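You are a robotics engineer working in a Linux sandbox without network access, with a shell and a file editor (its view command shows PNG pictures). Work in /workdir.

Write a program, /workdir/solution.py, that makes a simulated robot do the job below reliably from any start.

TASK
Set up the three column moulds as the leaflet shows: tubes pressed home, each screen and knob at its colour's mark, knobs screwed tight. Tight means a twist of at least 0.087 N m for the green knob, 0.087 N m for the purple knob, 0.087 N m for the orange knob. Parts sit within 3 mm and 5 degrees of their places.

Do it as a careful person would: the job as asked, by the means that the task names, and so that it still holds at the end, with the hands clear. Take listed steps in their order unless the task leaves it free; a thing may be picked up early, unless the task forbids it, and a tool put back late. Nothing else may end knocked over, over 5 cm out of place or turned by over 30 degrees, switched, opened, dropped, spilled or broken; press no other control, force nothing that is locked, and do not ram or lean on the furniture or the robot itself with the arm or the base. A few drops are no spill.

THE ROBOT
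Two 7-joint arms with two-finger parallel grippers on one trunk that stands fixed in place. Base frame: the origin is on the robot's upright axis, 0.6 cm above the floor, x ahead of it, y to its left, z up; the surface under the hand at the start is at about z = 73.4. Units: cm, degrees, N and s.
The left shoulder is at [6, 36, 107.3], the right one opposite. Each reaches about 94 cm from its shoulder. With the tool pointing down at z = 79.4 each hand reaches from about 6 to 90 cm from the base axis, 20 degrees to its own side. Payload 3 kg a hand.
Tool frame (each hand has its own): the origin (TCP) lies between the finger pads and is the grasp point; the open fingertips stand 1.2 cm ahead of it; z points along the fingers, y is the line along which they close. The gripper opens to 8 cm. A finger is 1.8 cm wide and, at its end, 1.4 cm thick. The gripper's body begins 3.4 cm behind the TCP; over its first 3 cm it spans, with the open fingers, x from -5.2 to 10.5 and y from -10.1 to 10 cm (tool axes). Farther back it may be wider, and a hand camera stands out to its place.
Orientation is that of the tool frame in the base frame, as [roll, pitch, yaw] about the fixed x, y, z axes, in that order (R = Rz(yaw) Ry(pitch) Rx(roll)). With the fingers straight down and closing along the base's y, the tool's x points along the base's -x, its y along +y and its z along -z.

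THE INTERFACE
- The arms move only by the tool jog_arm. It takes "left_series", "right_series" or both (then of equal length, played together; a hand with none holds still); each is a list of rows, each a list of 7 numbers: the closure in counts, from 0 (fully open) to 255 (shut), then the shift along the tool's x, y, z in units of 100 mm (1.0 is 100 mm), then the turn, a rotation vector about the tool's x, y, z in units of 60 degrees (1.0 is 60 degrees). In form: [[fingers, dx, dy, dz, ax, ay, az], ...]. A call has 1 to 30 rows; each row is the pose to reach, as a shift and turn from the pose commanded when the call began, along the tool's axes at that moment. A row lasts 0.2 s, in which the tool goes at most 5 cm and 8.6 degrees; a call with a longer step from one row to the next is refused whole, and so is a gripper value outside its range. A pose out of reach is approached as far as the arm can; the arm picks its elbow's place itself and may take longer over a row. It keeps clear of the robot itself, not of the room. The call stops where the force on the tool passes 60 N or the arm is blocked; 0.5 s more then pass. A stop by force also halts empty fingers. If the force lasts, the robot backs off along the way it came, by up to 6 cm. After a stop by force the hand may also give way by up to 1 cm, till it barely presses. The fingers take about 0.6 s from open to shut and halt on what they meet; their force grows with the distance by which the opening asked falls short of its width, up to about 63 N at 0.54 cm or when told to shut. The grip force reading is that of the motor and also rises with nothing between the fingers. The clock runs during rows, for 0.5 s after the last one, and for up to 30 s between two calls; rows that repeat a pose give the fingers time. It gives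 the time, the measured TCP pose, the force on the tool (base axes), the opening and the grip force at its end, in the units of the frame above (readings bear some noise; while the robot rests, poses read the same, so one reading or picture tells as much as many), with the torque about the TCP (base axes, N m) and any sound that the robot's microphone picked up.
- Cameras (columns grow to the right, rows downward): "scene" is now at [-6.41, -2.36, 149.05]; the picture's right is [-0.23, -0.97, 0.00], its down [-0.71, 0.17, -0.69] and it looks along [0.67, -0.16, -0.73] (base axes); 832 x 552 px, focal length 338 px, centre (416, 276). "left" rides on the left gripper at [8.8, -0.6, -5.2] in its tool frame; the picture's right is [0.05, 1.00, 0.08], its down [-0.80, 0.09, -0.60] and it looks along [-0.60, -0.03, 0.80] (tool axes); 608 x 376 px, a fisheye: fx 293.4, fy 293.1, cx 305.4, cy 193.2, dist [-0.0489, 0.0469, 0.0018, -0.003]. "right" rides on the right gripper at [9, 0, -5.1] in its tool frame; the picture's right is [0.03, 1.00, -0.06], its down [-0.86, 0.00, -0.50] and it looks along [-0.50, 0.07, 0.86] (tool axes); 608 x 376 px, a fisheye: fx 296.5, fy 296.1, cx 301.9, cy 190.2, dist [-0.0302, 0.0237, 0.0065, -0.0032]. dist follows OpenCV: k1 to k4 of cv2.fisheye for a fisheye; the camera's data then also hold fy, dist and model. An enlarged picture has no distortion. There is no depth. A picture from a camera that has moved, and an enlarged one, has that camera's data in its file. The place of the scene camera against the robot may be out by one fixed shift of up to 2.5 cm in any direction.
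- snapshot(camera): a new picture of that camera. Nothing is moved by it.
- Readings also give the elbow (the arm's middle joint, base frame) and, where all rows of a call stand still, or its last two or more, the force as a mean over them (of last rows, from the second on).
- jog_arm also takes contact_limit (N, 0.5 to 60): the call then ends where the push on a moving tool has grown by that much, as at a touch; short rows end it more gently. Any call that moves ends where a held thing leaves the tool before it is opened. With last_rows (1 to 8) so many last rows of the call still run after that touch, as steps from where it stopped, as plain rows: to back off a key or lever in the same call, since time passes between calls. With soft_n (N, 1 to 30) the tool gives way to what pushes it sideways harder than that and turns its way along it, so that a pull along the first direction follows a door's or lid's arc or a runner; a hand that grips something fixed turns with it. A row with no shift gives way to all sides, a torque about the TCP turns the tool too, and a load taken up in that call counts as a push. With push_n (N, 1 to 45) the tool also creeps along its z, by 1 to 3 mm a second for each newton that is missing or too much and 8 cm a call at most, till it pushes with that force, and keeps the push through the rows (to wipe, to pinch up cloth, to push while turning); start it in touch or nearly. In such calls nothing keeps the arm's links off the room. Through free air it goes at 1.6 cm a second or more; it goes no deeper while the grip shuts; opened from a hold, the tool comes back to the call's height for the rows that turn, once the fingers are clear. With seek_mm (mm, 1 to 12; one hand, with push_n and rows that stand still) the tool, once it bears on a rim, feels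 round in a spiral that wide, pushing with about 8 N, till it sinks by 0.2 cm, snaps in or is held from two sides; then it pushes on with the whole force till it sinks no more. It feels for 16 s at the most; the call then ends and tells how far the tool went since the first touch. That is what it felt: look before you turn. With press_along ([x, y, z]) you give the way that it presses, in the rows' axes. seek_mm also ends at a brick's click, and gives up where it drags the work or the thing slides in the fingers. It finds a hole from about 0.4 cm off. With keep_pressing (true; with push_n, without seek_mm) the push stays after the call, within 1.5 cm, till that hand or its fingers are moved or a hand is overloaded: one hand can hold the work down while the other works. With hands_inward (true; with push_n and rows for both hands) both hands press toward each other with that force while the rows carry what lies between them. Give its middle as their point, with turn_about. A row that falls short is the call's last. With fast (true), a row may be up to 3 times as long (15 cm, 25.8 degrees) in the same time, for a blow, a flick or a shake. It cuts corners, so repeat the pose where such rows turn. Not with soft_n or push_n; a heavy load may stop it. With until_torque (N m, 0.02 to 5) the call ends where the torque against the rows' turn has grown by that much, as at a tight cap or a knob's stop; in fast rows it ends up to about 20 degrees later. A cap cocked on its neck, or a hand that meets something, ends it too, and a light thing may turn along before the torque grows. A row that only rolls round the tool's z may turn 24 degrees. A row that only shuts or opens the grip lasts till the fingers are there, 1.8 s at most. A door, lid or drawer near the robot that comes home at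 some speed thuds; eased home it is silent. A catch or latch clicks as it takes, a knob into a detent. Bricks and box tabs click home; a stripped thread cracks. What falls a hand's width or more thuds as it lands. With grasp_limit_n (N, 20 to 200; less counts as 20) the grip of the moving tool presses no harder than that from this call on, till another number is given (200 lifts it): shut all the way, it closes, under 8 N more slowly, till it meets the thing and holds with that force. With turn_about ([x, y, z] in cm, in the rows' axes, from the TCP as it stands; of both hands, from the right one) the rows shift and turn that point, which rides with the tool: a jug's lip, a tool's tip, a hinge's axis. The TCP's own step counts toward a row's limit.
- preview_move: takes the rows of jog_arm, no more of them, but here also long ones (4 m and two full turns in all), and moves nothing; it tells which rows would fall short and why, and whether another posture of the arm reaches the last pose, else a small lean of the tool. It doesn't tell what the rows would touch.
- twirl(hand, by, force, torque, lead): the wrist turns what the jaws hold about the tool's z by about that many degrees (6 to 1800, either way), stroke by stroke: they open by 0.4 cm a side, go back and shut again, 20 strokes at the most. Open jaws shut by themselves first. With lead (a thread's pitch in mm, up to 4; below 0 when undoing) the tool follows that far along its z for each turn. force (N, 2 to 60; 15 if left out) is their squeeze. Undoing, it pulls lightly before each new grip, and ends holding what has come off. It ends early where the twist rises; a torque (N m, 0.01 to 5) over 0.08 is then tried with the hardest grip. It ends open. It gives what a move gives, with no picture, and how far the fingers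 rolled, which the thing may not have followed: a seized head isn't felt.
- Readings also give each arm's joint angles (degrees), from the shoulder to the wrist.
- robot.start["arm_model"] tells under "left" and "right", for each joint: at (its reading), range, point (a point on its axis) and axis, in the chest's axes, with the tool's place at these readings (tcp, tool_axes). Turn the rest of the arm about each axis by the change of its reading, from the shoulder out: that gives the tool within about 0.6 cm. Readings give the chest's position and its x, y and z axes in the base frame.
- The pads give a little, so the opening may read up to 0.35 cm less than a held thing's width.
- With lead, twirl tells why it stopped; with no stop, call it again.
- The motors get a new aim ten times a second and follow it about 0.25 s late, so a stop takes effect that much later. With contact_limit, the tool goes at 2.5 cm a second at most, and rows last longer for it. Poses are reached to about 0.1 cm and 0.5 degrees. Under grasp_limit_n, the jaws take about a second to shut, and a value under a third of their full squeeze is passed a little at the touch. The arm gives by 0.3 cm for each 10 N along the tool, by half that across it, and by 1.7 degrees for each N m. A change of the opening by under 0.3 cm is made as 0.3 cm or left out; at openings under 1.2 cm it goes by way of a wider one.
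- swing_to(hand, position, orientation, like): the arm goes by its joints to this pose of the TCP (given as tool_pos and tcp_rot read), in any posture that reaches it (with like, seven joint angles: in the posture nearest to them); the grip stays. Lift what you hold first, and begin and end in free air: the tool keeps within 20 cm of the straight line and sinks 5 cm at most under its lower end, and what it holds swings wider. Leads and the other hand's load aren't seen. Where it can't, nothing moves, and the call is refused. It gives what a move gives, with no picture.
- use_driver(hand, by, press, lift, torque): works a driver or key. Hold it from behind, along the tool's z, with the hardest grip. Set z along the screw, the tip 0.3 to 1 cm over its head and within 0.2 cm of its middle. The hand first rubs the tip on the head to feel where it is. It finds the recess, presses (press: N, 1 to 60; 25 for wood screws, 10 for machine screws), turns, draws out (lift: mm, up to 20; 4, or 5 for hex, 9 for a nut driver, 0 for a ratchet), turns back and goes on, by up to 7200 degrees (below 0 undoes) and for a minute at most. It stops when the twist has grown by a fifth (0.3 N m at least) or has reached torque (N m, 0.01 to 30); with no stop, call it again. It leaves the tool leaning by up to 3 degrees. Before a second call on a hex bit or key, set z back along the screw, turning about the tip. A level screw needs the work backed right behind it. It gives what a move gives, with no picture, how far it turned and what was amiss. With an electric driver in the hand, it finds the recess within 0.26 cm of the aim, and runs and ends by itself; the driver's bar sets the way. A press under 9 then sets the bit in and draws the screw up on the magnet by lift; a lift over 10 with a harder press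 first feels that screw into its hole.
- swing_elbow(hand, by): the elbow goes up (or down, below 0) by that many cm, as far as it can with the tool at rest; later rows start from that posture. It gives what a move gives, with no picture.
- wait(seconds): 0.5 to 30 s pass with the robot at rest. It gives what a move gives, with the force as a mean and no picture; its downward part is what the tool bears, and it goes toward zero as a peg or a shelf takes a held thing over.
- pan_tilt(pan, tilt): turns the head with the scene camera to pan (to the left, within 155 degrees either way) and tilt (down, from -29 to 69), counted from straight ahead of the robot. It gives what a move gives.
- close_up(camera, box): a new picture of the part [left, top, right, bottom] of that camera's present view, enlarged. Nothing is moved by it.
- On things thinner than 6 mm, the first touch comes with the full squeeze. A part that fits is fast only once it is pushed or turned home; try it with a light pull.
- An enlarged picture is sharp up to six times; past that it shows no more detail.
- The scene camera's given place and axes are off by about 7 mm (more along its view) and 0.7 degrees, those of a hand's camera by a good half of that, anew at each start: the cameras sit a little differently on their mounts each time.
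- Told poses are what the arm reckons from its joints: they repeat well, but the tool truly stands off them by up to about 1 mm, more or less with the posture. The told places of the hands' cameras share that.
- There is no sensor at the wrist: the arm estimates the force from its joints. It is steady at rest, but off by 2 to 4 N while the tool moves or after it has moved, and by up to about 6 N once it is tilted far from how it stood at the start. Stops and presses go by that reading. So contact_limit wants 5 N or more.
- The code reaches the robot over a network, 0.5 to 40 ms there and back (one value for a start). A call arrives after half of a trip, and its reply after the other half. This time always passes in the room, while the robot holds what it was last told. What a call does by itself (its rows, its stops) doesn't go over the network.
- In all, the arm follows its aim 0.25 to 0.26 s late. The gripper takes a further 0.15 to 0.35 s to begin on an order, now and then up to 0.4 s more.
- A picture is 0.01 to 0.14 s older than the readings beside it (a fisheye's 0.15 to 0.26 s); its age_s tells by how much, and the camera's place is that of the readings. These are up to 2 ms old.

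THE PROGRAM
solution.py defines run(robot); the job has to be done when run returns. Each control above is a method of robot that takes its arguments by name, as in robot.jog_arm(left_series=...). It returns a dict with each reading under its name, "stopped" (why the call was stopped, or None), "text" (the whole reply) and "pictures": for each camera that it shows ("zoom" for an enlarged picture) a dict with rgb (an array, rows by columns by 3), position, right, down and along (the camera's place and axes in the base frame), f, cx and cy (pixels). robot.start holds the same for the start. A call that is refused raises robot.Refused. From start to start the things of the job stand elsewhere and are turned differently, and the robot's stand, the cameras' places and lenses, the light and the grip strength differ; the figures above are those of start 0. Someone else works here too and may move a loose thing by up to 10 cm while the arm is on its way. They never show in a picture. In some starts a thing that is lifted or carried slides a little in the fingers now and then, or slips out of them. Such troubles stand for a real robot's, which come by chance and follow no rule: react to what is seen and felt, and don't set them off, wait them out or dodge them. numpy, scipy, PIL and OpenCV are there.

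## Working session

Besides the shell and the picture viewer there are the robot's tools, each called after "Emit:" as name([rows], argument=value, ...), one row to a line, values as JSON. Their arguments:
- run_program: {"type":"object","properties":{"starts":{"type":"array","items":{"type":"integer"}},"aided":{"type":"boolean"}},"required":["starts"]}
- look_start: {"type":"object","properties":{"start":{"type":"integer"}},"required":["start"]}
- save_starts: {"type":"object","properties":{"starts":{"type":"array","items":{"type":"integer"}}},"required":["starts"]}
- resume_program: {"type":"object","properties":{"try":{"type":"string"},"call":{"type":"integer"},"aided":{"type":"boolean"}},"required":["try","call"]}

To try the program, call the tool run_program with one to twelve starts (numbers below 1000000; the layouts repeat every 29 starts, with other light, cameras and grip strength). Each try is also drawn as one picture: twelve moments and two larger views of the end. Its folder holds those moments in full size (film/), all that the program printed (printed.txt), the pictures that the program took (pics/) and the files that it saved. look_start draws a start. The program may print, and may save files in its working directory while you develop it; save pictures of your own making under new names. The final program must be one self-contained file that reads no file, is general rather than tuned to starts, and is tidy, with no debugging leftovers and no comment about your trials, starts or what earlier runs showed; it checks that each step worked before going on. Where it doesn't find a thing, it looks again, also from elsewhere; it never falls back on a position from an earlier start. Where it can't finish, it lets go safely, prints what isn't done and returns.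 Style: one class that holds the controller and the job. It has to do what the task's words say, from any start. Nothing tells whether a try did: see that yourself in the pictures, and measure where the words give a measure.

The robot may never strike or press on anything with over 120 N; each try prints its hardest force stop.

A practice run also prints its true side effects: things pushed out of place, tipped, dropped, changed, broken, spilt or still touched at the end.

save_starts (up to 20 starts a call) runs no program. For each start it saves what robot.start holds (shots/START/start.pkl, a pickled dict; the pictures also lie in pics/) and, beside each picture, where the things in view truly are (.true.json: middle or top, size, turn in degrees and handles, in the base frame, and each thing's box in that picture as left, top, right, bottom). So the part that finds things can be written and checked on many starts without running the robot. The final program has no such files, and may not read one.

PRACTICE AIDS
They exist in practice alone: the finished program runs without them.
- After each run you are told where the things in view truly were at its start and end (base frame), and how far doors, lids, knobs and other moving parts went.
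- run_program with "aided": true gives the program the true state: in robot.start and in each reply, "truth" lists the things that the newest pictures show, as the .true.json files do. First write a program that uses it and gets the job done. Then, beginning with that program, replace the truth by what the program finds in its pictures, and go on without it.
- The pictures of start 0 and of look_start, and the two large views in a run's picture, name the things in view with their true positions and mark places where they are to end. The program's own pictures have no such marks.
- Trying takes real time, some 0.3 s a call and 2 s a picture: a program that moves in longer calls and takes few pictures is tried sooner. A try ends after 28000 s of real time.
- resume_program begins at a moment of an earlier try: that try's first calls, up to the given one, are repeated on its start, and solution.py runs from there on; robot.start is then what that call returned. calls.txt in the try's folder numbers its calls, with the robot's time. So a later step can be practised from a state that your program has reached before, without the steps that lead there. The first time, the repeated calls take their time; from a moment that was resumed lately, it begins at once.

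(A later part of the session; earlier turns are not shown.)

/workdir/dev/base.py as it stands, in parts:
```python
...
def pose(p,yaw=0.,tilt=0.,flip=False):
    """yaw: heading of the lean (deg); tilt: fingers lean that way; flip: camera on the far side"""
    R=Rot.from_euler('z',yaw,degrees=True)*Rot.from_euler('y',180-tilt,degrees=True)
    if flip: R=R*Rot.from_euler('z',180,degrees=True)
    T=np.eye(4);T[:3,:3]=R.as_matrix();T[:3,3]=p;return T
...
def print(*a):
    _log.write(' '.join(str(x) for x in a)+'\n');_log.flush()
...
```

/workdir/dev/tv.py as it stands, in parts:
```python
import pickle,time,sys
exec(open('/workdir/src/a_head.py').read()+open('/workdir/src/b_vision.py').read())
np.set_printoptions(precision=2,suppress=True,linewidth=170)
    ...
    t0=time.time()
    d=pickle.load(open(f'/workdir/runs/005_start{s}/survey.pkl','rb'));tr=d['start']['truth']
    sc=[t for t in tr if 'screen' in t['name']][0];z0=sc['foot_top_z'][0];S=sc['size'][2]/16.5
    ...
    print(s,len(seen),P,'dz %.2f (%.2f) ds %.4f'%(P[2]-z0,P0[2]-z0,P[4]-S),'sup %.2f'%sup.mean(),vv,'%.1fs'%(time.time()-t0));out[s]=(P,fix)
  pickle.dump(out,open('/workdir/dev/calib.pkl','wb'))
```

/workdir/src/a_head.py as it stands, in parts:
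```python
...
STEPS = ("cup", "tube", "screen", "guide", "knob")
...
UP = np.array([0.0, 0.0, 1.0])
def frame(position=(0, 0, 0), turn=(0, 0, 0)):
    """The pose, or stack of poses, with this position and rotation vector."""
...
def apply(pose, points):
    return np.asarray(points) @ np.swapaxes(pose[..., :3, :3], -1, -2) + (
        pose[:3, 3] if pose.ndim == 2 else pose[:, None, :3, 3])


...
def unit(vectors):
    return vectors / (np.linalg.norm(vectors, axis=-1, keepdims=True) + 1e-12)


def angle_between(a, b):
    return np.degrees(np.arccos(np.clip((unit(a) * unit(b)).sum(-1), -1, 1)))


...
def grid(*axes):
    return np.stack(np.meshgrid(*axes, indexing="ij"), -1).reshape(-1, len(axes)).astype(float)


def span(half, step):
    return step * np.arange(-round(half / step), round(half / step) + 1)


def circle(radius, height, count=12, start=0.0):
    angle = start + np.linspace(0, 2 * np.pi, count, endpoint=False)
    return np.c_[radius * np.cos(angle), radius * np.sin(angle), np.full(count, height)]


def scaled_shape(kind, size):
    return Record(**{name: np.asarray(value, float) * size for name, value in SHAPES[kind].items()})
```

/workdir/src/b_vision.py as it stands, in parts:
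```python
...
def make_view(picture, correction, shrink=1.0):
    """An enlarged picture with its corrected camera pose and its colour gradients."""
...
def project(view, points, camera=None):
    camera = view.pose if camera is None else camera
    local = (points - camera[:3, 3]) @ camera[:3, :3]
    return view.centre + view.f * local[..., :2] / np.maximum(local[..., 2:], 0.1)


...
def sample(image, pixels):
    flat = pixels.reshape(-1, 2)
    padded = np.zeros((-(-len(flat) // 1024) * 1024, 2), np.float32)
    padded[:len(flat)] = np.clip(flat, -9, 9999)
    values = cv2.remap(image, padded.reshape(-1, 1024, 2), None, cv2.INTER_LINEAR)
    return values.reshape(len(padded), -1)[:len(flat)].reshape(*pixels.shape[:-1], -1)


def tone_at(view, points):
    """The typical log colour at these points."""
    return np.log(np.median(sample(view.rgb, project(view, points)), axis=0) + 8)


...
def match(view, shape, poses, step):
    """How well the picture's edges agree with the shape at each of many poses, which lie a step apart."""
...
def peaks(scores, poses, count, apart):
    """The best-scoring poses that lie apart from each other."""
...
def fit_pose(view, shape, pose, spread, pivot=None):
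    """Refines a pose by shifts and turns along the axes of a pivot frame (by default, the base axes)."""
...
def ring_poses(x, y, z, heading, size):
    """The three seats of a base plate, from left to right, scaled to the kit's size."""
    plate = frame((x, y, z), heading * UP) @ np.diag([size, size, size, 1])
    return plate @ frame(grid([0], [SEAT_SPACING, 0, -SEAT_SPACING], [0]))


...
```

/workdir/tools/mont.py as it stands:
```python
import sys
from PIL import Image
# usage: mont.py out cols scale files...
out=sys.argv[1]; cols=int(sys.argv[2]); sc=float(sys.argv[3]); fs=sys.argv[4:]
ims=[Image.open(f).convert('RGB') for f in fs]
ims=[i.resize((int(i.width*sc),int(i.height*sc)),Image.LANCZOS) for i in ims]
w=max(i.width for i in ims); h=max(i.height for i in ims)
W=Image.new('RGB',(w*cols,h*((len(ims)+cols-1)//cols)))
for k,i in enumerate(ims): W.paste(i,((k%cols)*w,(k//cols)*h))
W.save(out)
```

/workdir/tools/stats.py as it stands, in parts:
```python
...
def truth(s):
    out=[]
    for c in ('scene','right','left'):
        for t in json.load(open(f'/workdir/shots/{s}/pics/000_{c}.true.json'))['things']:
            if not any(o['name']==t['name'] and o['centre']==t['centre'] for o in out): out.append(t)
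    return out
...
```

```bash
cd /workdir; python3 tools/mont.py /tmp/m.png 4 0.58 runs/005_start0/pics/0{12,13,14,15,08,09,10,11}_zoom.png; python3 tools/mont.py /tmp/m2.png 5 0.65 runs/009_start0/pics/*_zoom.png; ls runs/006_start0/pics runs/002_start1/pics runs/003_start1/pics| tr '\n' ' '; python3 -c "
import pickle
d=pickle.load(open('shots/0/start.pkl','rb'))
print(d.keys()); print(d['arm_model'])
for k,p in d['pictures'].items(): print(k,{a:b for a,b in p.items() if a!='rgb'})
"
```

```text
runs/002_start1/pics: 000_left.json 000_left.png 000_right.json 000_right.png 000_scene.json 000_scene.png 001_zoom.json 001_zoom.png 002_zoom.json 002_zoom.png 003_zoom.json 003_zoom.png 004_zoom.json 004_zoom.png 005_zoom.json 005_zoom.png 006_zoom.json 006_zoom.png 007_zoom.json 007_zoom.png 008_zoom.json 008_zoom.png 009_zoom.json 009_zoom.png 010_zoom.json 010_zoom.png 011_zoom.json 011_zoom.png  runs/003_start1/pics: 000_left.json 000_left.png 000_right.json 000_right.png 000_scene.json 000_scene.png 013_scene.json 013_scene.png 014_zoom.json 014_zoom.png 016_zoom.json 016_zoom.png 019_zoom.json 019_zoom.png 020_zoom.json 020_zoom.png 021_right.json 021_right.png 023_right.json 023_right.png  runs/006_start0/pics: 000_left.json 000_left.png 000_right.json 000_right.png 000_scene.json 000_scene.png 006_zoom.json 006_zoom.png 007_zoom.json 007_zoom.png 013_zoom.json 013_zoom.png 014_zoom.json 014_zoom.png 020_zoom.json 020_zoom.png 021_zoom.json 021_zoom.png 027_zoom.json 027_zoom.png 028_zoom.json 028_zoom.png 034_zoom.json 034_zoom.png 035_zoom.json 035_zoom.png 041_zoom.json 041_zoom.png 042_zoom.json 042_zoom.png 048_zoom.json 048_zoom.png 054_zoom.json 054_zoom.png 060_zoom.json 060_zoom.png 066_zoom.json 066_zoom.png 072_zoom.json 072_zoom.png 078_zoom.json 078_zoom.png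 084_zoom.json 084_zoom.png 090_zoom.json 090_zoom.png 096_zoom.json 096_zoom.png 102_zoom.json 102_zoom.png 107_zoom.json 107_zoom.png 110_zoom.json 110_zoom.png 113_zoom.json 113_zoom.png dict_keys(['stopped', 'text', 't', 'left_tool_pos', 'left_tcp_rot', 'left_ft_force', 'left_wrist_torque', 'left_finger_gap', 'left_grip_force', 'left_joint angles', 'left_elbow', 'right_tool_pos', 'right_tcp_rot', 'right_ft_force', 'right_wrist_torque', 'right_finger_gap', 'right_grip_force', 'right_joint angles', 'right_elbow', 'chest position', 'chest axes', 'head pan, tilt', 'pictures', 'arm_model'])
{'left': {'at': [6.58, 5.53, 3.8, 116.6, -0.4, 57.85, 10.52], 'range': [[-164.0, 164.0], [-99.0, 99.0], [-164.0, 164.0], [6.0, 174.0], [-164.0, 164.0], [-33.0, 179.0], [-209.0, 119.0]], 'point': [[6.0, 36.0, 0.0], [6.0, 36.0, 0.0], [9.03, 35.65, 31.45], [17.1, 34.17, 30.66], [53.4, 27.45, 17.23], [53.4, 27.45, 17.23], [62.05, 25.83, 6.53]], 'axis': [[0.0, 0.0, -1.0], [0.1145, 0.9934, 0.0], [-0.0958, 0.011, -0.9953], [0.1797, 0.9837, -0.0064], [-0.8325, 0.1556, 0.5318], [0.1834, 0.983, -0.0005], [-0.0003, 0.0005, 1.0]], 'slides': [False, False, False, False, False, False, False], 'tcp': [62.05, 25.83, -3.47], 'tool_axes': [[-1.0, 0.0009, -0.0003], [0.0009, 1.0, -0.0005], [0.0003, -0.0005, -1.0]]}, 'right': {'at': [15.61, 0.87, 4.41, 125.27, -0.11, 53.82, 20.09], 'range': [[-164.0, 164.0], [-99.0, 99.0], [-164.0, 164.0], [6.0, 174.0], [-164.0, 164.0], [-33.0, 179.0], [-209.0, 119.0]], 'point': [[6.0, -36.0, 0.0], [6.0, -36.0, 0.0], [6.46, -35.87, 31.6], [14.21, -33.05, 31.47], [47.92, -20.75, 15.48], [47.92, -20.75, 15.48], [56.19, -17.73, 4.79]], 'axis': [[0.0, 0.0, 1.0], [-0.269, 0.9631, 0.0], [0.0147, 0.0041, 0.9999], [-0.3422, 0.9396, 0.0012], [0.7585, 0.277, -0.5898], [-0.3432, 0.9393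, -0.0003], [0.0007, -0.0001, -1.0]], 'slides': [False, False, False, False, False, False, False], 'tcp': [56.2, -17.73, -5.21], 'tool_axes': [[-1.0, 0.0004, -0.0007], [0.0004, 1.0, -0.0001], [0.0007, -0.0001, -1.0]]}}
scene {'position': array([ -6.41,  -2.36, 149.05]), 'right': array([-0.2295, -0.9733,  0.    ]), 'down': array([-0.7083,  0.1671, -0.6858]), 'along': array([ 0.6675, -0.1574, -0.7278]), 'f': 337.5, 'cx': 416.0, 'cy': 276.0, 'age_s': 0.04}
right {'position': array([ 47.13, -17.73, 107.26]), 'right': array([-0.0305,  0.9978,  0.0588]), 'down': array([ 0.8635, -0.0034,  0.5044]), 'along': array([ 0.5034,  0.0663, -0.8614]), 'f': 296.5, 'cx': 301.9, 'cy': 190.2, 'fy': 296.1, 'dist': array([-0.0302,  0.0237,  0.0065, -0.0032]), 'model': 'fisheye', 'age_s': 0.189}
left {'position': array([ 53.2 ,  25.2 , 109.09]), 'right': array([-0.0467,  0.996 , -0.0751]), 'down': array([0.799 , 0.0824, 0.5957]), 'along': array([ 0.5996, -0.0322, -0.7996]), 'f': 293.4, 'cx': 305.4, 'cy': 193.2, 'fy': 293.1, 'dist': array([-0.0489,  0.0469,  0.0018, -0.003 ]), 'model': 'fisheye', 'age_s': 0.215}
```

View /tmp/m.png

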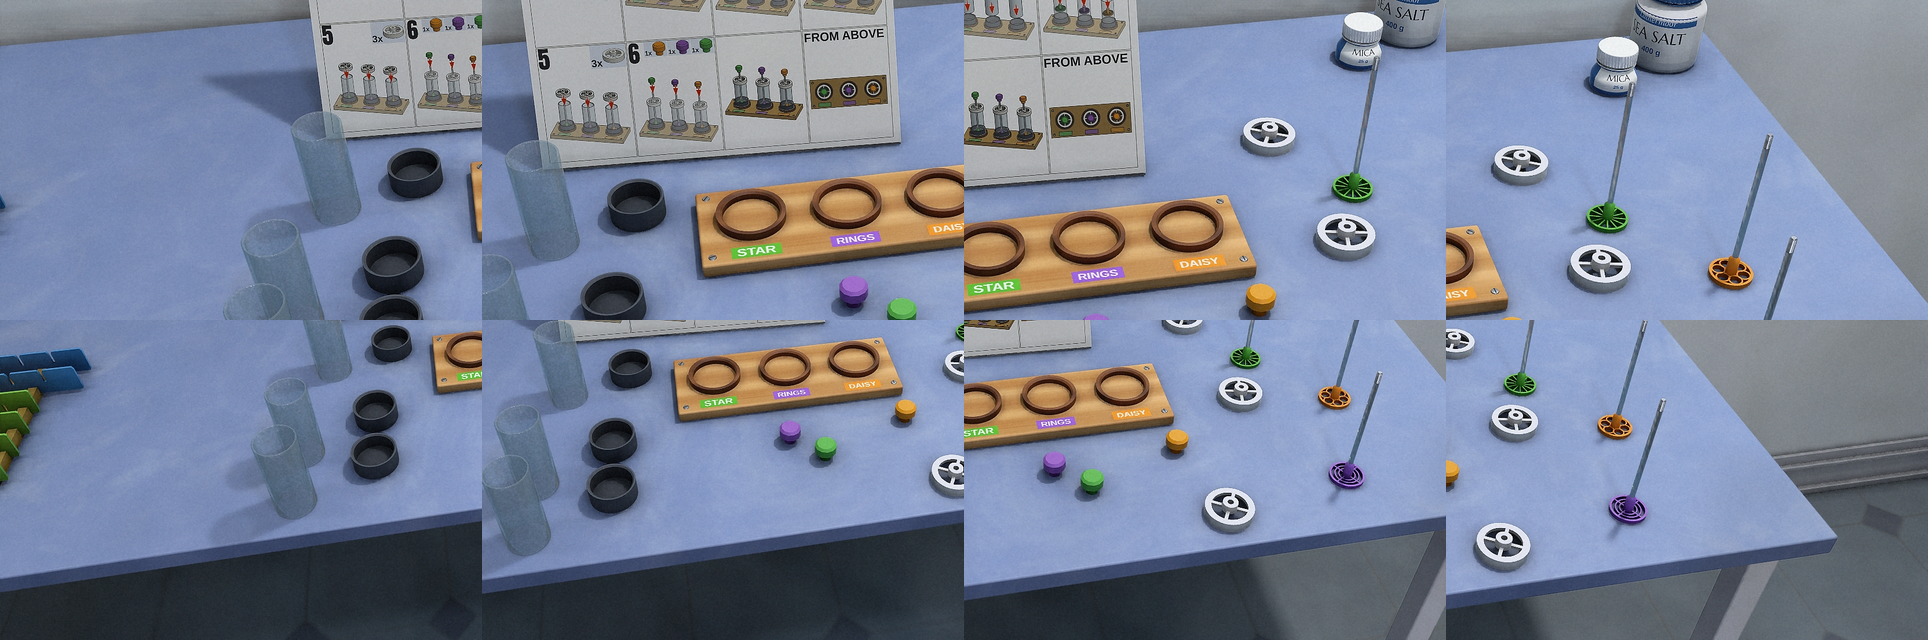

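View /tmp/m2.png

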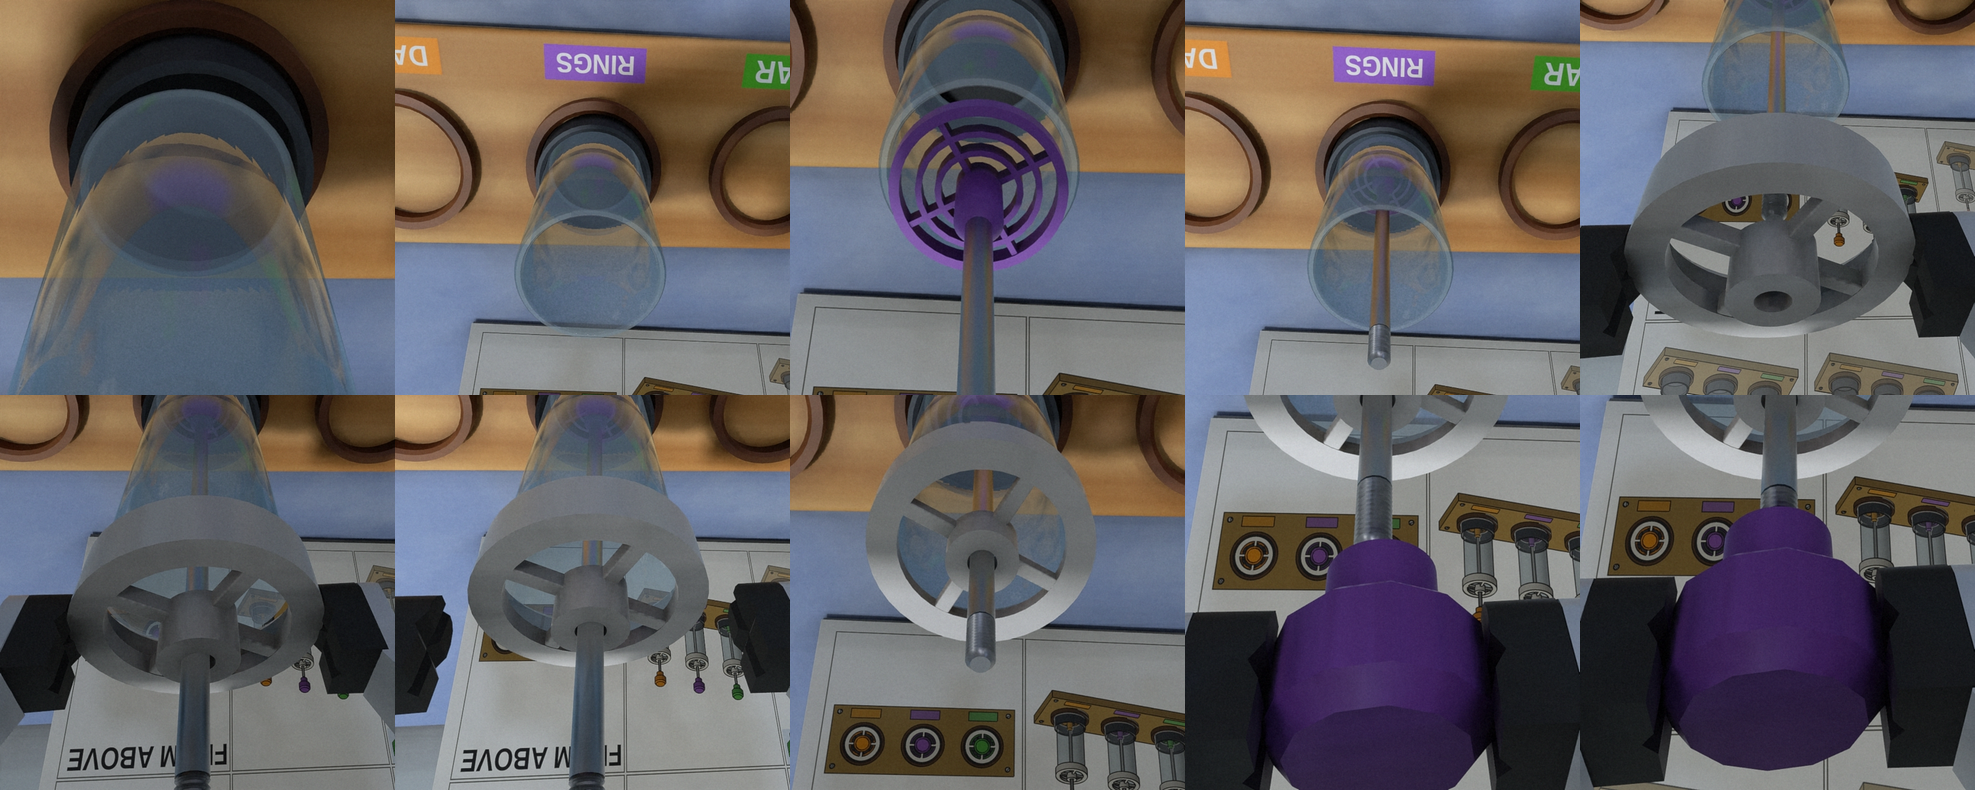

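```bash
cd /workdir
python3 - <<'E'
from PIL import Image
W=Image.new('RGB',(4*500,3*250))
for k,s in enumerate((0,1,2,3,4,5,6,7,8,9,12,18)):
    import glob
    f=sorted(glob.glob(f'runs/005_start{s}/pics/*_scene.png'))[-1]
    W.paste(Image.open(f).crop((150,130,650,380)),((k%4)*500,(k//4)*250))
W.save('/tmp/m.png')
E
python3 tools/stats.py >/dev/null
```

```text
(no output)
```

View /tmp/m.png

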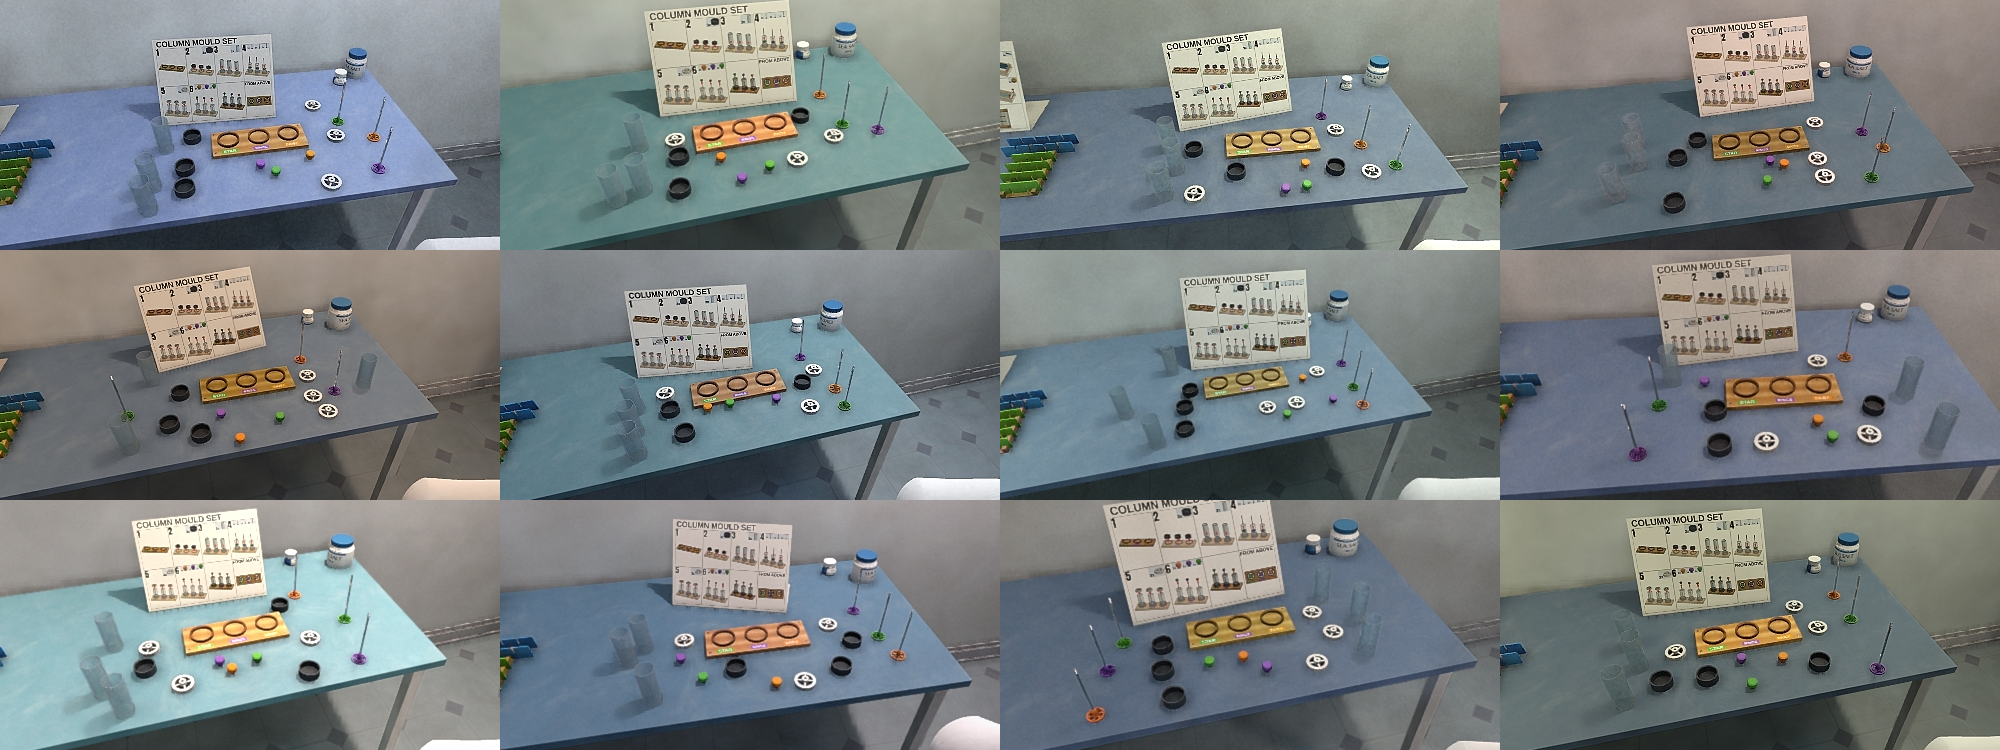

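```bash
cd /workdir; cat > dev/ts.py <<'E'
import pickle,time,sys
exec(open('/workdir/src/a_head.py').read()+open('/workdir/src/b_vision.py').read())
np.set_printoptions(precision=2,suppress=True,linewidth=170)
cal=pickle.load(open('/workdir/dev/calib.pkl','rb'))
rows=[]
for s in cal:
    t0=time.time();d=pickle.load(open(f'/workdir/runs/005_start{s}/survey.pkl','rb'));P,fix=cal[s]
    sys.path.insert(0,'/workdir/tools');from stats import truth
    tr=truth(s)+[t for t in d['truth']]
    for x,y,pic in d['tiles']:
        v=make_view(pic,fix['scene']);poses=frame(grid(x+span(17,.3),y+span(15.5,.3),[P[2]]))
        ground=tone_at(v,poses[::37,:3,3])
        for kind in STEPS:
            sh=scaled_shape(kind,P[4]);sc=match(v,sh,poses,0.3)
            for p in peaks(sc,poses,4,2.0):
                m=sc[np.linalg.norm(poses[:,:3,3]-p[:3,3],axis=1).argmin()]
                f=fit_pose(v,sh,p,(.3,.3,.2,0,0,0))
                ds=[(np.linalg.norm(np.array(t['centre'][:2])-f.pose[:2,3]),t['name'],tuple(t['centre'])) for t in tr if t['name'].endswith(kind)]
                e=min(ds) if ds else (9,'',0)
                rows.append((s,kind,m,f.support,f.visible,e,tone_at(v,apply(f.pose,circle(*sh.paint))),ground,f.pose[:3,3]))
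    print(s,'%.1f'%(time.time()-t0),end='; ')
pickle.dump(rows,open('/tmp/rows.pkl','wb'))
E
python3 dev/ts.py; cat > /tmp/a.py <<'E'
import pickle,numpy as np
np.set_printoptions(precision=2,suppress=True,linewidth=170)
rows=pickle.load(open('/tmp/rows.pkl','rb'))
for kind in ("cup", "tube", "screen", "guide", "knob"):
    best={}
    for r in rows:
        if r[1]==kind and r[5][0]<1.2:
            k=(r[0],r[5][2])
            if k not in best or r[2]>best[k][2]: best[k]=r
    B=list(best.values());F=[r for r in rows if r[1]==kind and r[5][0]>=1.2 and r[4]>0.6]
    print(kind,len(B),'match',np.sort([r[2] for r in B])[[0,1,2,3,15]],'sup',np.sort([r[3] for r in B])[[0,1,2,3,15]],'err',np.sort([r[5][0] for r in B])[[15,-1]],'lum',np.sort([(r[6]-r[7]).mean() for r in B])[[0,1,-2,-1]])
    for r in sorted(F,key=lambda r:-r[2]-r[3])[:6]: print('   F',r[0],'%.2f %.2f %.2f d%.1f'%(r[2],r[3],r[4],r[5][0]),r[6]-r[7],r[8])
    if kind in('screen','knob'):
        for c in ('green','purple','orange'):
            t=np.array([r[6]-r[6].mean() for r in B if c in r[5][1]]);n=np.linalg.norm(t,axis=1);u=t/n[:,None];m=u.mean(0);m/=np.linalg.norm(m);print('  ',c,m,'min dot %.2f norm %.2f'%((u@m).min(),n.min()))
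E
python3 /tmp/a.py
```

```text
0 3.1; 1 3.0; 2 3.2; 3 3.1; 4 3.1; 5 3.1; 6 3.1; 7 3.0; 8 3.1; 9 3.1; 12 3.1; 18 3.1; cup 36 match [0.89 0.9  0.9  0.9  0.92] sup [0.81 0.84 0.85 0.85 0.9 ] err [0.28 0.62] lum [-1.59 -1.31 -0.56 -0.51]
   F 12 0.90 0.49 1.00 d35.5 [0.78 0.65 0.51] [ 61.39 -30.47  73.59]
   F 3 0.90 0.49 1.00 d37.8 [0.71 0.58 0.51] [ 67.3  -33.92  73.69]
   F 6 0.89 0.49 1.00 d35.6 [0.66 0.5  0.38] [ 66.14 -28.2   74.12]
   F 9 0.89 0.49 1.00 d12.4 [0.75 0.6  0.48] [ 58.21 -26.96  73.29]
   F 7 0.88 0.49 1.00 d11.0 [0.77 0.64 0.45] [ 57.57 -17.62  73.42]
   F 1 0.87 0.50 1.00 d13.2 [ 0.1  -0.07 -0.11] [ 73.59 -38.95  73.19]
tube 36 match [0.48 0.49 0.53 0.54 0.63] sup [0.5  0.56 0.61 0.63 0.7 ] err [0.36 0.94] lum [-0.23 -0.22  0.06  0.07]
   F 7 0.62 0.39 1.00 d26.4 [-0.01 -0.   -0.02] [61.41 -6.73 73.91]
   F 7 0.61 0.36 1.00 d16.5 [-0.02 -0.01  0.02] [ 55.73 -42.17  73.92]
   F 7 0.59 0.36 1.00 d16.5 [-0.04 -0.05 -0.05] [ 55.83 -42.26  73.82]
   F 12 0.56 0.38 1.00 d51.0 [-0.17 -0.21 -0.25] [59.3   5.98 73.99]
   F 8 0.49 0.42 1.00 d49.3 [-0.11 -0.16 -0.33] [ 78.58 -25.3   74.78]
   F 1 0.48 0.42 1.00 d24.7 [0.47 0.29 0.28] [101.44   0.16  73.46]
screen 34 match [0.44 0.78 0.78 0.79 0.83] sup [0.46 0.68 0.71 0.73 0.85] err [0.33 0.86] lum [-1.15 -1.09 -0.18 -0.02]
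   F 3 0.84 0.71 1.00 d1.4 [-0.31 -0.99 -0.31] [ 78.41 -52.81  74.09]
   F 3 0.74 0.67 1.00 d1.7 [ 0.2  -0.45 -1.83] [ 69.71 -56.27  74.04]
   F 3 0.71 0.67 1.00 d1.5 [-0.82 -0.27 -1.18] [ 58.51 -47.54  74.09]
   F 2 0.61 0.38 1.00 d52.4 [0.45 0.35 0.24] [93.09  8.85 72.99]
   F 18 0.50 0.49 1.00 d2.3 [-0.11 -0.97 -2.07] [ 92.15 -48.44  73.11]
   F 0 0.48 0.50 1.00 d1.7 [-1.98 -1.3  -2.34] [ 81.1  -46.23  73.2 ]
   green [-0.18  0.78 -0.6 ] min dot 0.96 norm 0.60
   purple [ 0.09 -0.75  0.66] min dot 0.98 norm 0.44
   orange [ 0.63  0.13 -0.76] min dot 0.99 norm 0.82
guide 36 match [0.77 0.77 0.79 0.79 0.8 ] sup [0.79 0.81 0.82 0.82 0.86] err [0.18 0.87] lum [0.22 0.29 0.72 0.72]
   F 12 0.63 0.47 1.00 d21.1 [ 0.12 -0.08 -0.84] [ 81.66 -14.42  74.2 ]
   F 1 0.64 0.47 1.00 d16.6 [ 0.37 -0.24 -0.61] [ 83.8  -24.21  73.72]
   F 12 0.63 0.45 1.00 d21.1 [ 0.3  -0.01 -0.87] [ 81.82 -14.42  74.06]
   F 1 0.64 0.44 1.00 d19.9 [ 0.45 -0.17 -0.63] [ 83.36 -14.72  73.7 ]
   F 4 0.62 0.46 1.00 d21.4 [ 0.17 -0.16 -1.09] [ 81.31 -13.17  74.35]
   F 4 0.57 0.51 1.00 d43.5 [-0.6  -0.73 -0.8 ] [80.05  9.03 74.57]
knob 36 match [0.62 0.67 0.71 0.72 0.77] sup [0.82 0.82 0.83 0.84 0.87] err [0.16 0.58] lum [-0.26 -0.25  0.25  0.27]
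   F 7 0.56 0.56 1.00 d29.1 [-0.54 -1.18 -0.64] [59.72 11.94 73.97]
   F 12 0.49 0.53 1.00 d24.8 [-0.3  -0.94 -0.21] [70.2  20.35 74.02]
   F 3 0.49 0.49 1.00 d29.9 [-0.73 -1.55 -0.71] [ 76.59 -51.66  74.01]
   F 1 0.54 0.43 1.00 d39.3 [-0.46 -0.93 -0.66] [103.85 -29.44  73.59]
   F 3 0.48 0.48 1.00 d30.0 [-0.67 -1.45 -0.65] [ 76.47 -51.8   74.06]
   F 1 0.53 0.42 1.00 d40.3 [ 0.09 -0.5  -1.08] [103.84 -32.64  73.6 ]
   green [-0.09  0.75 -0.66] min dot 0.96 norm 0.47
   purple [ 0.23 -0.79  0.57] min dot 0.97 norm 0.27
   orange [ 0.6   0.18 -0.78] min dot 1.00 norm 0.71
```

```bash
cd /workdir; cat > dev/fk.py <<'E'
import pickle,numpy as np
from scipy.spatial.transform import Rotation as R
M=pickle.load(open('/workdir/shots/0/start.pkl','rb'))['arm_model']
def fk(h,q):
    m=M[h];T=np.eye(4);pts=[];ax=[]
    for a,p,q0,qq in zip(m['axis'],m['point'],m['at'],q):
        a=np.array(a);p=np.array(p)+[0,0,107.29];pts.append(T[:3,:3]@p+T[:3,3]);ax.append(T[:3,:3]@a)
        J=np.eye(4);J[:3,:3]=R.from_rotvec(a/np.linalg.norm(a)*np.radians(qq-q0)).as_matrix();J[:3,3]=p-J[:3,:3]@p;T=T@J
    H=np.eye(4);H[:3,:3]=np.array(m['tool_axes']).T;H[:3,3]=np.array(m['tcp'])+[0,0,107.29]
    return T@H,np.array(pts),np.array(ax)
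E
cat > src/c_plan.py <<'E'
def posture(arm, tools):
    """The elbow-up posture for each tool pose: balls that enclose the forearm, and what is left of its ranges."""
    axis = tools[:, :3, 2]
    knuckle = tools[:, :3, 3] - arm.hand * axis
    forward = unit((knuckle - arm.shoulder) * (1, 1, 0))
    heading = forward + 0.4 * UP
    for _ in range(4):
        across = unit(heading - axis * (heading * axis).sum(1, keepdims=True))
        wrist = knuckle - arm.offset * across
        reach = np.linalg.norm(wrist - arm.shoulder, axis=1)
        line = unit(wrist - arm.shoulder)
        above = unit(UP - line * line[:, 2:])
        bend = np.arccos(np.clip((arm.fore ** 2 + reach ** 2 - arm.upper ** 2) / (2 * arm.fore * reach), -1, 1))
        heading = line * np.cos(bend + arm.crank)[:, None] - above * np.sin(bend + arm.crank)[:, None]
    hinge = np.cross(across, axis)
    twist = angle_between(hinge, np.cross(above, line))
    flex = angle_between(heading, axis)
    roll = arm.side * np.degrees(np.arctan2(-(tools[:, :3, 0] * hinge).sum(1), -(tools[:, :3, 0] * across).sum(1)))
    roll = wrapped(roll - arm.roll.mean())
    slack = np.min([arm.fore + arm.upper - 0.9 - reach, reach - 30, (flex - 14) / 8, (150 - flex) / 8,
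                    (85 - twist) / 25, (np.ptp(arm.roll) / 2 - 12 - abs(roll)) / 8], axis=0)
    balls = [knuckle + step * axis for step in (-3, 3, 8)] + [wrist - step * heading for step in (0, 7, 14, 21, 28)]
    balls += [wrist - step * heading - 7.5 * arm.side * hinge for step in (2, 9, 16)]
    return Record(slack=slack, roll=-arm.side * roll, balls=np.stack(balls, 1))
E
cat > /tmp/a.py <<'E'
import sys;sys.path.insert(0,'/workdir/dev')
from fk import *
exec(open('/workdir/src/a_head.py').read()+open('/workdir/src/c_plan.py').read())
np.set_printoptions(precision=1,suppress=True,linewidth=170)
def wrapped(a): return (a+180)%360-180
arm=Record(shoulder=np.array([6,-36,107.3]),hand=20.7,offset=8.8,fore=39.28,upper=32.66,crank=np.radians(12.1),side=-1,roll=np.array([-209,119.]))
d=pickle.load(open('/workdir/runs/006_start0/survey.pkl','rb'))
L=d if isinstance(d,list) else d['hand']
last=None
for name,T,q,pic in L:
    if last is not None and np.allclose(last,q,atol=1): continue
    last=q
    H,p,a=fk('right',q);P=posture(arm,T[None])
    print(name,T[:3,3],np.array(q),'slack',P.slack,'roll',P.roll-45,'dW',P.balls[0,3]-p[4],'dF',P.balls[0,6]-(p[4]-21*a[4]))
E
python3 /tmp/a.py
```

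```text
base [ 74.  -15.9  96. ] [14.2 34.5  2.9 85.4 -1.9 60.1 17.5] slack [3.4] roll [16.5] dW [0.  0.1 0. ] dF [-0.1  0.5  0. ]
base [ 74.  -21.9  95.9] [  1.1  32.5  13.   89.7  -8.1  58.9 -53.5] slack [3.4] roll [-58.1] dW [-0.1  0.7  0. ] dF [-0.4  2.1  0.1]
base [ 74. -10.  96.] [25.7 38.5 -6.6 78.9  4.6 62.8 83.5] slack [2.6] roll [85.9] dW [ 0.1 -0.2  0. ] dF [ 0.4 -1.   0. ]
base [ 77. -16.  84.] [14.  49.6  2.4 77.8 -2.7 52.5 17.2] slack [3.4] roll [16.] dW [-0.1  0.2 -0. ] dF [-0.1  0.5 -0. ]
screen [ 57.8 -50.8  92.5] [ -9.    6.8  -5.3 141.2  22.9  13.8 -35.2] slack [-0.] roll [-36.8] dW [0.1 0.2 0.1] dF [ 0.  -0.1  0. ]
screen [ 57.7 -50.9  92.5] [ -12.9   12.4   -8.   125.5   28.2   49.6 -120.7] slack [2.4] roll [-119.5] dW [-0.1 -0.1 -0. ] dF [-0.2 -0.6 -0. ]
cup [60.8  7.4 89. ] [31.8 38.   7.9 90.8 -5.9 51.4 41.3] slack [3.4] roll [37.8] dW [-0.4  0.4 -0. ] dF [-1.   1.2  0. ]
cup [60.7  7.4 89. ] [ 22.6  39.6  19.2  90.5 -15.6  52.5 -32.5] slack [3.4] roll [-41.1] dW [-1.  1.  0.] dF [-2.5  3.   0.4]
guide [ 55.  -34.5  88. ] [ -0.9   9.3   2.5 139.4  -0.3  31.4   1.6] slack [2.2] roll [1.1] dW [0.  0.1 0.1] dF [-0.   0.2  0.1]
guide [ 55.  -34.5  88. ] [  1.    9.2   0.8 139.4   0.3  31.4 -78.1] slack [2.2] roll [-78.3] dW [-0. -0.  0.] dF [-0.  0.  0.]
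guide [ 54.9 -34.4  79. ] [  0.3  22.7   1.4 138.   -0.3  19.8 -77.7] slack [0.7] roll [-78.8] dW [0.  0.2 0.1] dF [-0.   0.3  0. ]
knob [ 62.  -19.5  88.1] [ 12.8  21.5   3.7 120.2  -2.2  38.3  18. ] slack [3.] roll [16.6] dW [-0.1  0.2  0.1] dF [-0.2  0.5  0.1]
knob [ 62.  -19.4  88. ] [  6.1  21.8  10.5 120.1  -6.3  38.5 -58.9] slack [3.] roll [-63.1] dW [-0.2  0.6  0. ] dF [-0.5  1.5  0. ]
knob [ 62.1 -19.5  77.5] [ 13.1  34.7   3.1 118.3  -4.   27.   19.3] slack [1.6] roll [16.5] dW [-0.1  0.4  0.1] dF [-0.2  0.8  0.1]
tube [56.  17.3 89. ] [ 40.9  39.1   8.3  92.5 -23.   38.9  53.5] slack [2.8] roll [49.2] dW [-0.6  0.3 -0. ] dF [-1.4  1.1  0.1]
tube [56.  17.3 89. ] [ 18.9  44.   31.4  92.1 -15.7  39.1 -37.9] slack [2.7] roll [-57.] dW [-2.   2.1  0.6] dF [-5.   5.2  1.4]Traceback (most recent call last):
  File "/tmp/a.py", line 11, in <module>
    if last is not None and np.allclose(last,q,atol=1): continue
                            ~~~~~~~~~~~^^^^^^^^^^^^^^^
    res = all(isclose(a, b, rtol=rtol, atol=atol, equal_nan=equal_nan))
              ~~~~~~~^^^^^^^^^^^^^^^^^^^^^^^^^^^^^^^^^^^^^^^^^^^^^^^^^
    result = (less_equal(abs(x - y), atol + rtol * abs(y))
                             ~~^~~
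TypeError: unsupported operand type(s) for -: 'float' and 'NoneType'
```

```bash
cd /workdir; cat dev/e8.py; cut -c1-260 runs/012_start0/log.txt | head -70; grep -n -A8 "tube" runs/009_start0/log.txt | cut -c1-250 | head -30
```

```text
def run(robot):
    d=Dev(robot);h='right';z0=73.4;S=np.array([78.32,-17.28]);d.grip[h]=255
    def tr(tag):
        T={t['name'].split()[-1]:t for t in d.st['truth'] if np.hypot(*(np.array(t['centre'][:2])-S))<2}
        d.show(h,tag);print('      cup',T['cup']['yaw'],'screen',T['screen']['yaw'],'rel',(T['screen']['yaw']-T['knob']['yaw'])%360,T['knob']['foot_top_z'])
    d.snap(h)
    def turn(a,still=0,**kw):
        n=int(np.ceil(abs(a)/(12 if kw else 23)));rows=[[d.grip[h],0,0,0,0,0,0]]*still+[[d.grip[h],0,0,0,0,0,a*k/n/60] for k in range(1,n+1)]
        d.jog(h,rows+rows[-1:]*min(3,30-len(rows)),**kw)
    def back(a):
        G=d.T(h);d.jog(h,[[255,0,0,-0.006*d.st['right_ft_force'][2],0,0,0]]*2);d.show(h,'unload')
        d.fingers(h,4,n=1);turn(-a);H=d.T(h);H[:3,3]=[*S,G[2,3]];goto(d,h,H);d.fingers(h,0,grasp_limit_n=200);d.show(h,'grip')
    for k in range(5):
        back(270)
        for j in range(3):
            turn(90,3,push_n=12);d.upd(robot.wait(seconds=0.5));tr('turn')
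    handzoom(d,h,np.array([*S,z0+19]),3);handzoom(d,h,np.array([*S,z0+4]),4)
    back(270)
    for p in (10,20,30,40): turn(65,4,push_n=p);tr('turn%d'%p)
    handzoom(d,h,np.array([*S,z0+19]),3)
[256.0] unload [78.36, -17.27, 93.44] [179.9, 0.5, 175.2] F [1.0, -1.9, 4.4] M [0.11, 0.16, 0.09] gap 2.66 62.9 
[263.8] grip [78.33, -17.29, 93.42] [179.8, 0.1, 70.3] F [1.0, -1.7, 0.0] M [0.08, 0.08, 0.13] gap 2.62 62.9 
[268.1] turn [78.33, -17.28, 93.39] [179.8, -0.2, -19.4] F [-1.1, -0.3, 11.9] M [-0.32, 0.23, 0.06] gap 2.62 62.5 
      cup 173.0 screen -68.0 rel 3.0 [91.2, 93.8]
[272.5] turn [78.35, -17.26, 93.35] [179.8, -0.2, -109.5] F [-1.8, -1.3, 11.5] M [-0.15, 0.07, 0.11] gap 2.62 63.0 
      cup 173.0 screen -68.0 rel 93.0 [91.2, 93.7]
[276.8] turn [78.33, -17.25, 93.33] [179.7, 0.2, 160.6] F [0.3, -1.8, 12.3] M [-0.06, 0.28, 0.06] gap 2.62 62.7 
      cup 173.0 screen -68.0 rel 183.0 [91.2, 93.7]
[277.8] unload [78.29, -17.25, 93.42] [179.8, 0.0, 160.6] F [0.9, -0.8, -0.2] M [-0.11, 0.23, 0.02] gap 2.62 63.5 
[285.1] grip [78.32, -17.28, 93.31] [-179.9, -0.1, 70.7] F [-0.1, -0.6, 1.4] M [-0.02, 0.1, 0.21] gap 2.62 62.9 
[289.4] turn [78.37, -17.24, 93.28] [-180.0, -0.3, -19.4] F [-0.8, -1.5, 11.2] M [0.1, 0.32, 0.2] gap 2.62 63.3 
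      cup 173.0 screen -69.0 rel 272.0 [91.2, 93.7]
[293.8] turn [78.4, -17.25, 93.27] [-179.9, -0.1, -109.6] F [-1.2, -0.2, 12.7] M [-0.13, 0.2, 0.19] gap 2.62 63.2 
      cup 173.0 screen -69.0 rel 2.0 [91.1, 93.7]
[298.1] turn [78.38, -17.22, 93.25] [-180.0, 0.1, 160.6] F [-2.0, -2.1, 12.2] M [-0.02, 0.25, 0.15] gap 2.62 63.4 
      cup 173.0 screen -76.0 rel 85.0 [91.1, 93.6]
[299.1] unload [78.38, -17.31, 93.27] [-180.0, 0.1, 160.7] F [0.2, -0.6, 0.9] M [-0.07, 0.14, 0.15] gap 2.62 63.2 
[307.3] grip [78.27, -17.31, 93.27] [179.9, 0.0, 70.4] F [1.3, -0.7, 0.4] M [-0.05, 0.25, 0.17] gap 2.62 63.0 
[311.7] turn [78.34, -17.25, 93.26] [-179.9, -0.2, -19.4] F [-1.3, -2.2, 10.8] M [0.18, 0.22, 0.13] gap 2.62 62.8 
      cup 125.0 screen -157.0 rel 93.0 [91.1, 93.6]
[316.1] turn [78.33, -17.27, 93.26] [-179.7, -0.1, -109.5] F [0.8, -1.0, 10.4] M [-0.13, 0.21, 0.17] gap 2.62 63.2 
      cup 51.0 screen 113.0 rel 93.0 [91.1, 93.6]
[320.4] turn [78.37, -17.21, 93.27] [-180.0, 0.1, 160.7] F [-0.9, -0.4, 12.7] M [-0.22, 0.27, 0.0] gap 2.62 62.3 
      cup -4.0 screen 23.0 rel 93.0 [91.1, 93.6]
[321.4] unload [78.33, -17.26, 93.35] [-179.9, 0.1, 160.7] F [0.9, -1.2, 0.7] M [0.02, 0.09, 0.1] gap 2.62 62.8 
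[329.6] grip [78.39, -17.36, 93.24] [180.0, 0.1, 70.4] F [0.1, -0.8, 1.3] M [0.08, 0.18, 0.16] gap 2.62 63.5 
[334.0] turn [78.4, -17.4, 93.23] [179.9, -0.3, -19.6] F [0.5, -0.4, 11.6] M [-0.24, 0.39, 0.19] gap 2.62 62.9 
      cup -81.0 screen -67.0 rel 93.0 [91.1, 93.7]
[338.4] turn [78.44, -17.34, 93.23] [179.9, -0.1, -109.4] F [0.1, -1.6, 11.2] M [-0.05, 0.24, 0.11] gap 2.62 62.6 
      cup -137.0 screen -157.0 rel 93.0 [91.1, 93.6]
[342.7] turn [78.43, -17.24, 93.25] [179.9, 0.2, 160.7] F [-1.1, -1.3, 11.9] M [0.18, 0.34, 0.14] gap 2.62 63.1 
      cup -141.0 screen 113.0 rel 93.0 [91.1, 93.6]
[343.6] unload [78.36, -17.32, 93.21] [179.9, 0.2, 160.6] F [1.1, 0.2, 3.9] M [0.08, 0.11, 0.09] gap 2.62 62.4 
[351.9] grip [78.3, -17.32, 93.17] [-180.0, -0.2, 70.6] F [1.4, -1.0, 1.5] M [-0.09, 0.28, 0.09] gap 2.62 63.1 
[356.2] turn [78.38, -17.24, 93.17] [-179.8, -0.2, -19.4] F [0.9, -0.6, 11.1] M [-0.03, 0.06, 0.13] gap 2.62 63.6 
      cup 179.0 screen 24.0 rel 94.0 [91.1, 93.6]
[360.6] turn [78.39, -17.32, 93.17] [-179.8, -0.1, -109.5] F [1.2, -1.7, 13.1] M [0.06, 0.44, 0.15] gap 2.62 62.8 
      cup 145.0 screen -67.0 rel 93.0 [91.1, 93.6]
[364.9] turn [78.36, -17.28, 93.17] [-179.9, 0.2, 160.3] F [-0.8, -1.8, 12.5] M [0.07, 0.34, 0.18] gap 2.62 63.3 
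      cup 120.0 screen -157.0 rel 93.0 [91.1, 93.6]
[366.1] unload [78.35, -17.28, 93.18] [-179.9, 0.1, 160.3] F [1.0, -1.8, 1.2] M [0.1, 0.25, 0.18] gap 2.62 63.0 
[374.1] grip [78.33, -17.3, 93.26] [-179.9, -0.2, 70.3] F [1.3, -1.1, 0.3] M [-0.01, 0.18, 0.12] gap 2.62 63.2 
[377.2] turn10 [78.33, -17.26, 93.26] [-179.9, -0.4, 5.5] F [2.3, 0.9, 10.9] M [-0.13, 0.17, 0.05] gap 2.62 62.4 
      cup 97.0 screen 138.0 rel 93.0 [91.1, 93.6]
[380.4] turn20 [78.38, -17.25, 93.27] [-179.9, -0.2, -59.4] F [-0.7, -2.9, 19.3] M [-0.12, 0.07, 0.06] gap 2.62 63.2 
      cup 61.0 screen 74.0 rel 94.0 [91.1, 93.6]
[383.5] turn30 [78.36, -17.21, 93.27] [-179.8, 0.0, -124.3] F [-1.8, -2.5, 29.7] M [-0.1, 0.49, 0.33] gap 2.62 63.1 
      cup 56.0 screen 9.0 rel 93.0 [91.1, 93.6]
[386.6] turn40 [78.44, -17.18, 93.27] [179.9, 0.8, 170.9] F [-4.5, -3.6, 39.6] M [-0.31, 0.37, 0.28] gap 2.66 63.3 
      cup -2.0 screen -56.0 rel 93.0 [91.1, 93.7]
5:[69.2] tube [78.32, -17.37, 85.68] [-180.0, 0.1, -179.9] F [0.6, -0.5, 0.0] M [-0.02, 0.16, 0.02] gap 5.02 37.4 ["stopped in row 15 (right hand): the force on the tool changed by as much as was asked; the commanded pose now lies on the row's line, 
6-[71.4] push [78.36, -17.36, 85.66] [179.9, 0.1, -179.9] F [-0.4, -1.1, 5.3] M [-0.02, 0.28, 0.03] gap 5.02 62.8 
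7-[72.4] push [78.35, -17.34, 85.66] [-180.0, 0.2, -179.9] F [-0.1, -1.0, 8.2] M [-0.11, 0.29, 0.07] gap 5.02 62.3 
8-[73.3] push [78.36, -17.33, 85.64] [-180.0, 0.2, -179.9] F [-1.5, -0.5, 14.6] M [-0.11, 0.37, 0.06] gap 5.02 63.1 
9-[74.2] push [78.4, -17.36, 85.54] [179.8, 0.2, -179.9] F [-2.4, -1.9, 17.5] M [0.02, 0.48, 0.12] gap 5.02 62.8 ['heard: snap']
10-[75.2] push [78.41, -17.36, 85.54] [179.8, 0.2, -179.9] F [-4.1, -2.1, 21.6] M [0.01, 0.5, 0.14] gap 5.02 62.7 
11-[76.1] push [78.42, -17.36, 85.54] [179.8, 0.3, -179.8] F [-7.0, -2.8, 26.5] M [-0.03, 0.52, 0.14] gap 5.02 62.8 
12-[77.2] push [78.42, -17.36, 85.54] [179.8, 0.4, -179.8] F [-9.5, -3.5, 31.5] M [-0.04, 0.54, 0.15] gap 5.02 62.7 
13-[78.2] push [78.43, -17.36, 85.54] [179.8, 0.4, -179.8] F [-12.0, -4.2, 36.5] M [-0.04, 0.58, 0.14] gap 5.02 63.0 
```

```bash
cd /workdir; cat > /tmp/a.py <<'E'
import pickle,numpy as np,cv2
exec(open('/workdir/src/a_head.py').read()+open('/workdir/src/b_vision.py').read())
cal=pickle.load(open('/workdir/dev/calib.pkl','rb'))
out=[]
for s in (0,7):
    d=pickle.load(open(f'/workdir/runs/005_start{s}/survey.pkl','rb'));P,fix=cal[s]
    v=make_view(d['hand'][0][1],fix['right']);R=ring_poses(*P)[1]
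    g=grid(-span(9,1/25),-span(18,1/25),[1.6]);im=sample(v.rgb,project(v,apply(R,g))).reshape(451,901,3).astype(np.uint8).copy()
    for k in range(-18,19):
        cv2.line(im,(450+25*k,0),(450+25*k,14 if k%5==0 else 6),(255,255,0));cv2.line(im,(0,225+25*k),(14 if k%5==0 else 6,225+25*k),(255,255,0))
    out.append(im)
a=cv2.imread('runs/009_start0/pics/090_zoom.png')[420:608,300:420];b=cv2.imread('runs/009_start0/pics/112_zoom.png')[280:468,235:355]
t=np.hstack([cv2.resize(x,None,fx=2.4,fy=2.4,interpolation=cv2.INTER_CUBIC)[:451] for x in (a,b)])
cv2.imwrite('/tmp/m.png',np.hstack([out[0][...,::-1],t]))
E
python3 /tmp/a.py
```

```text
(no output)
```

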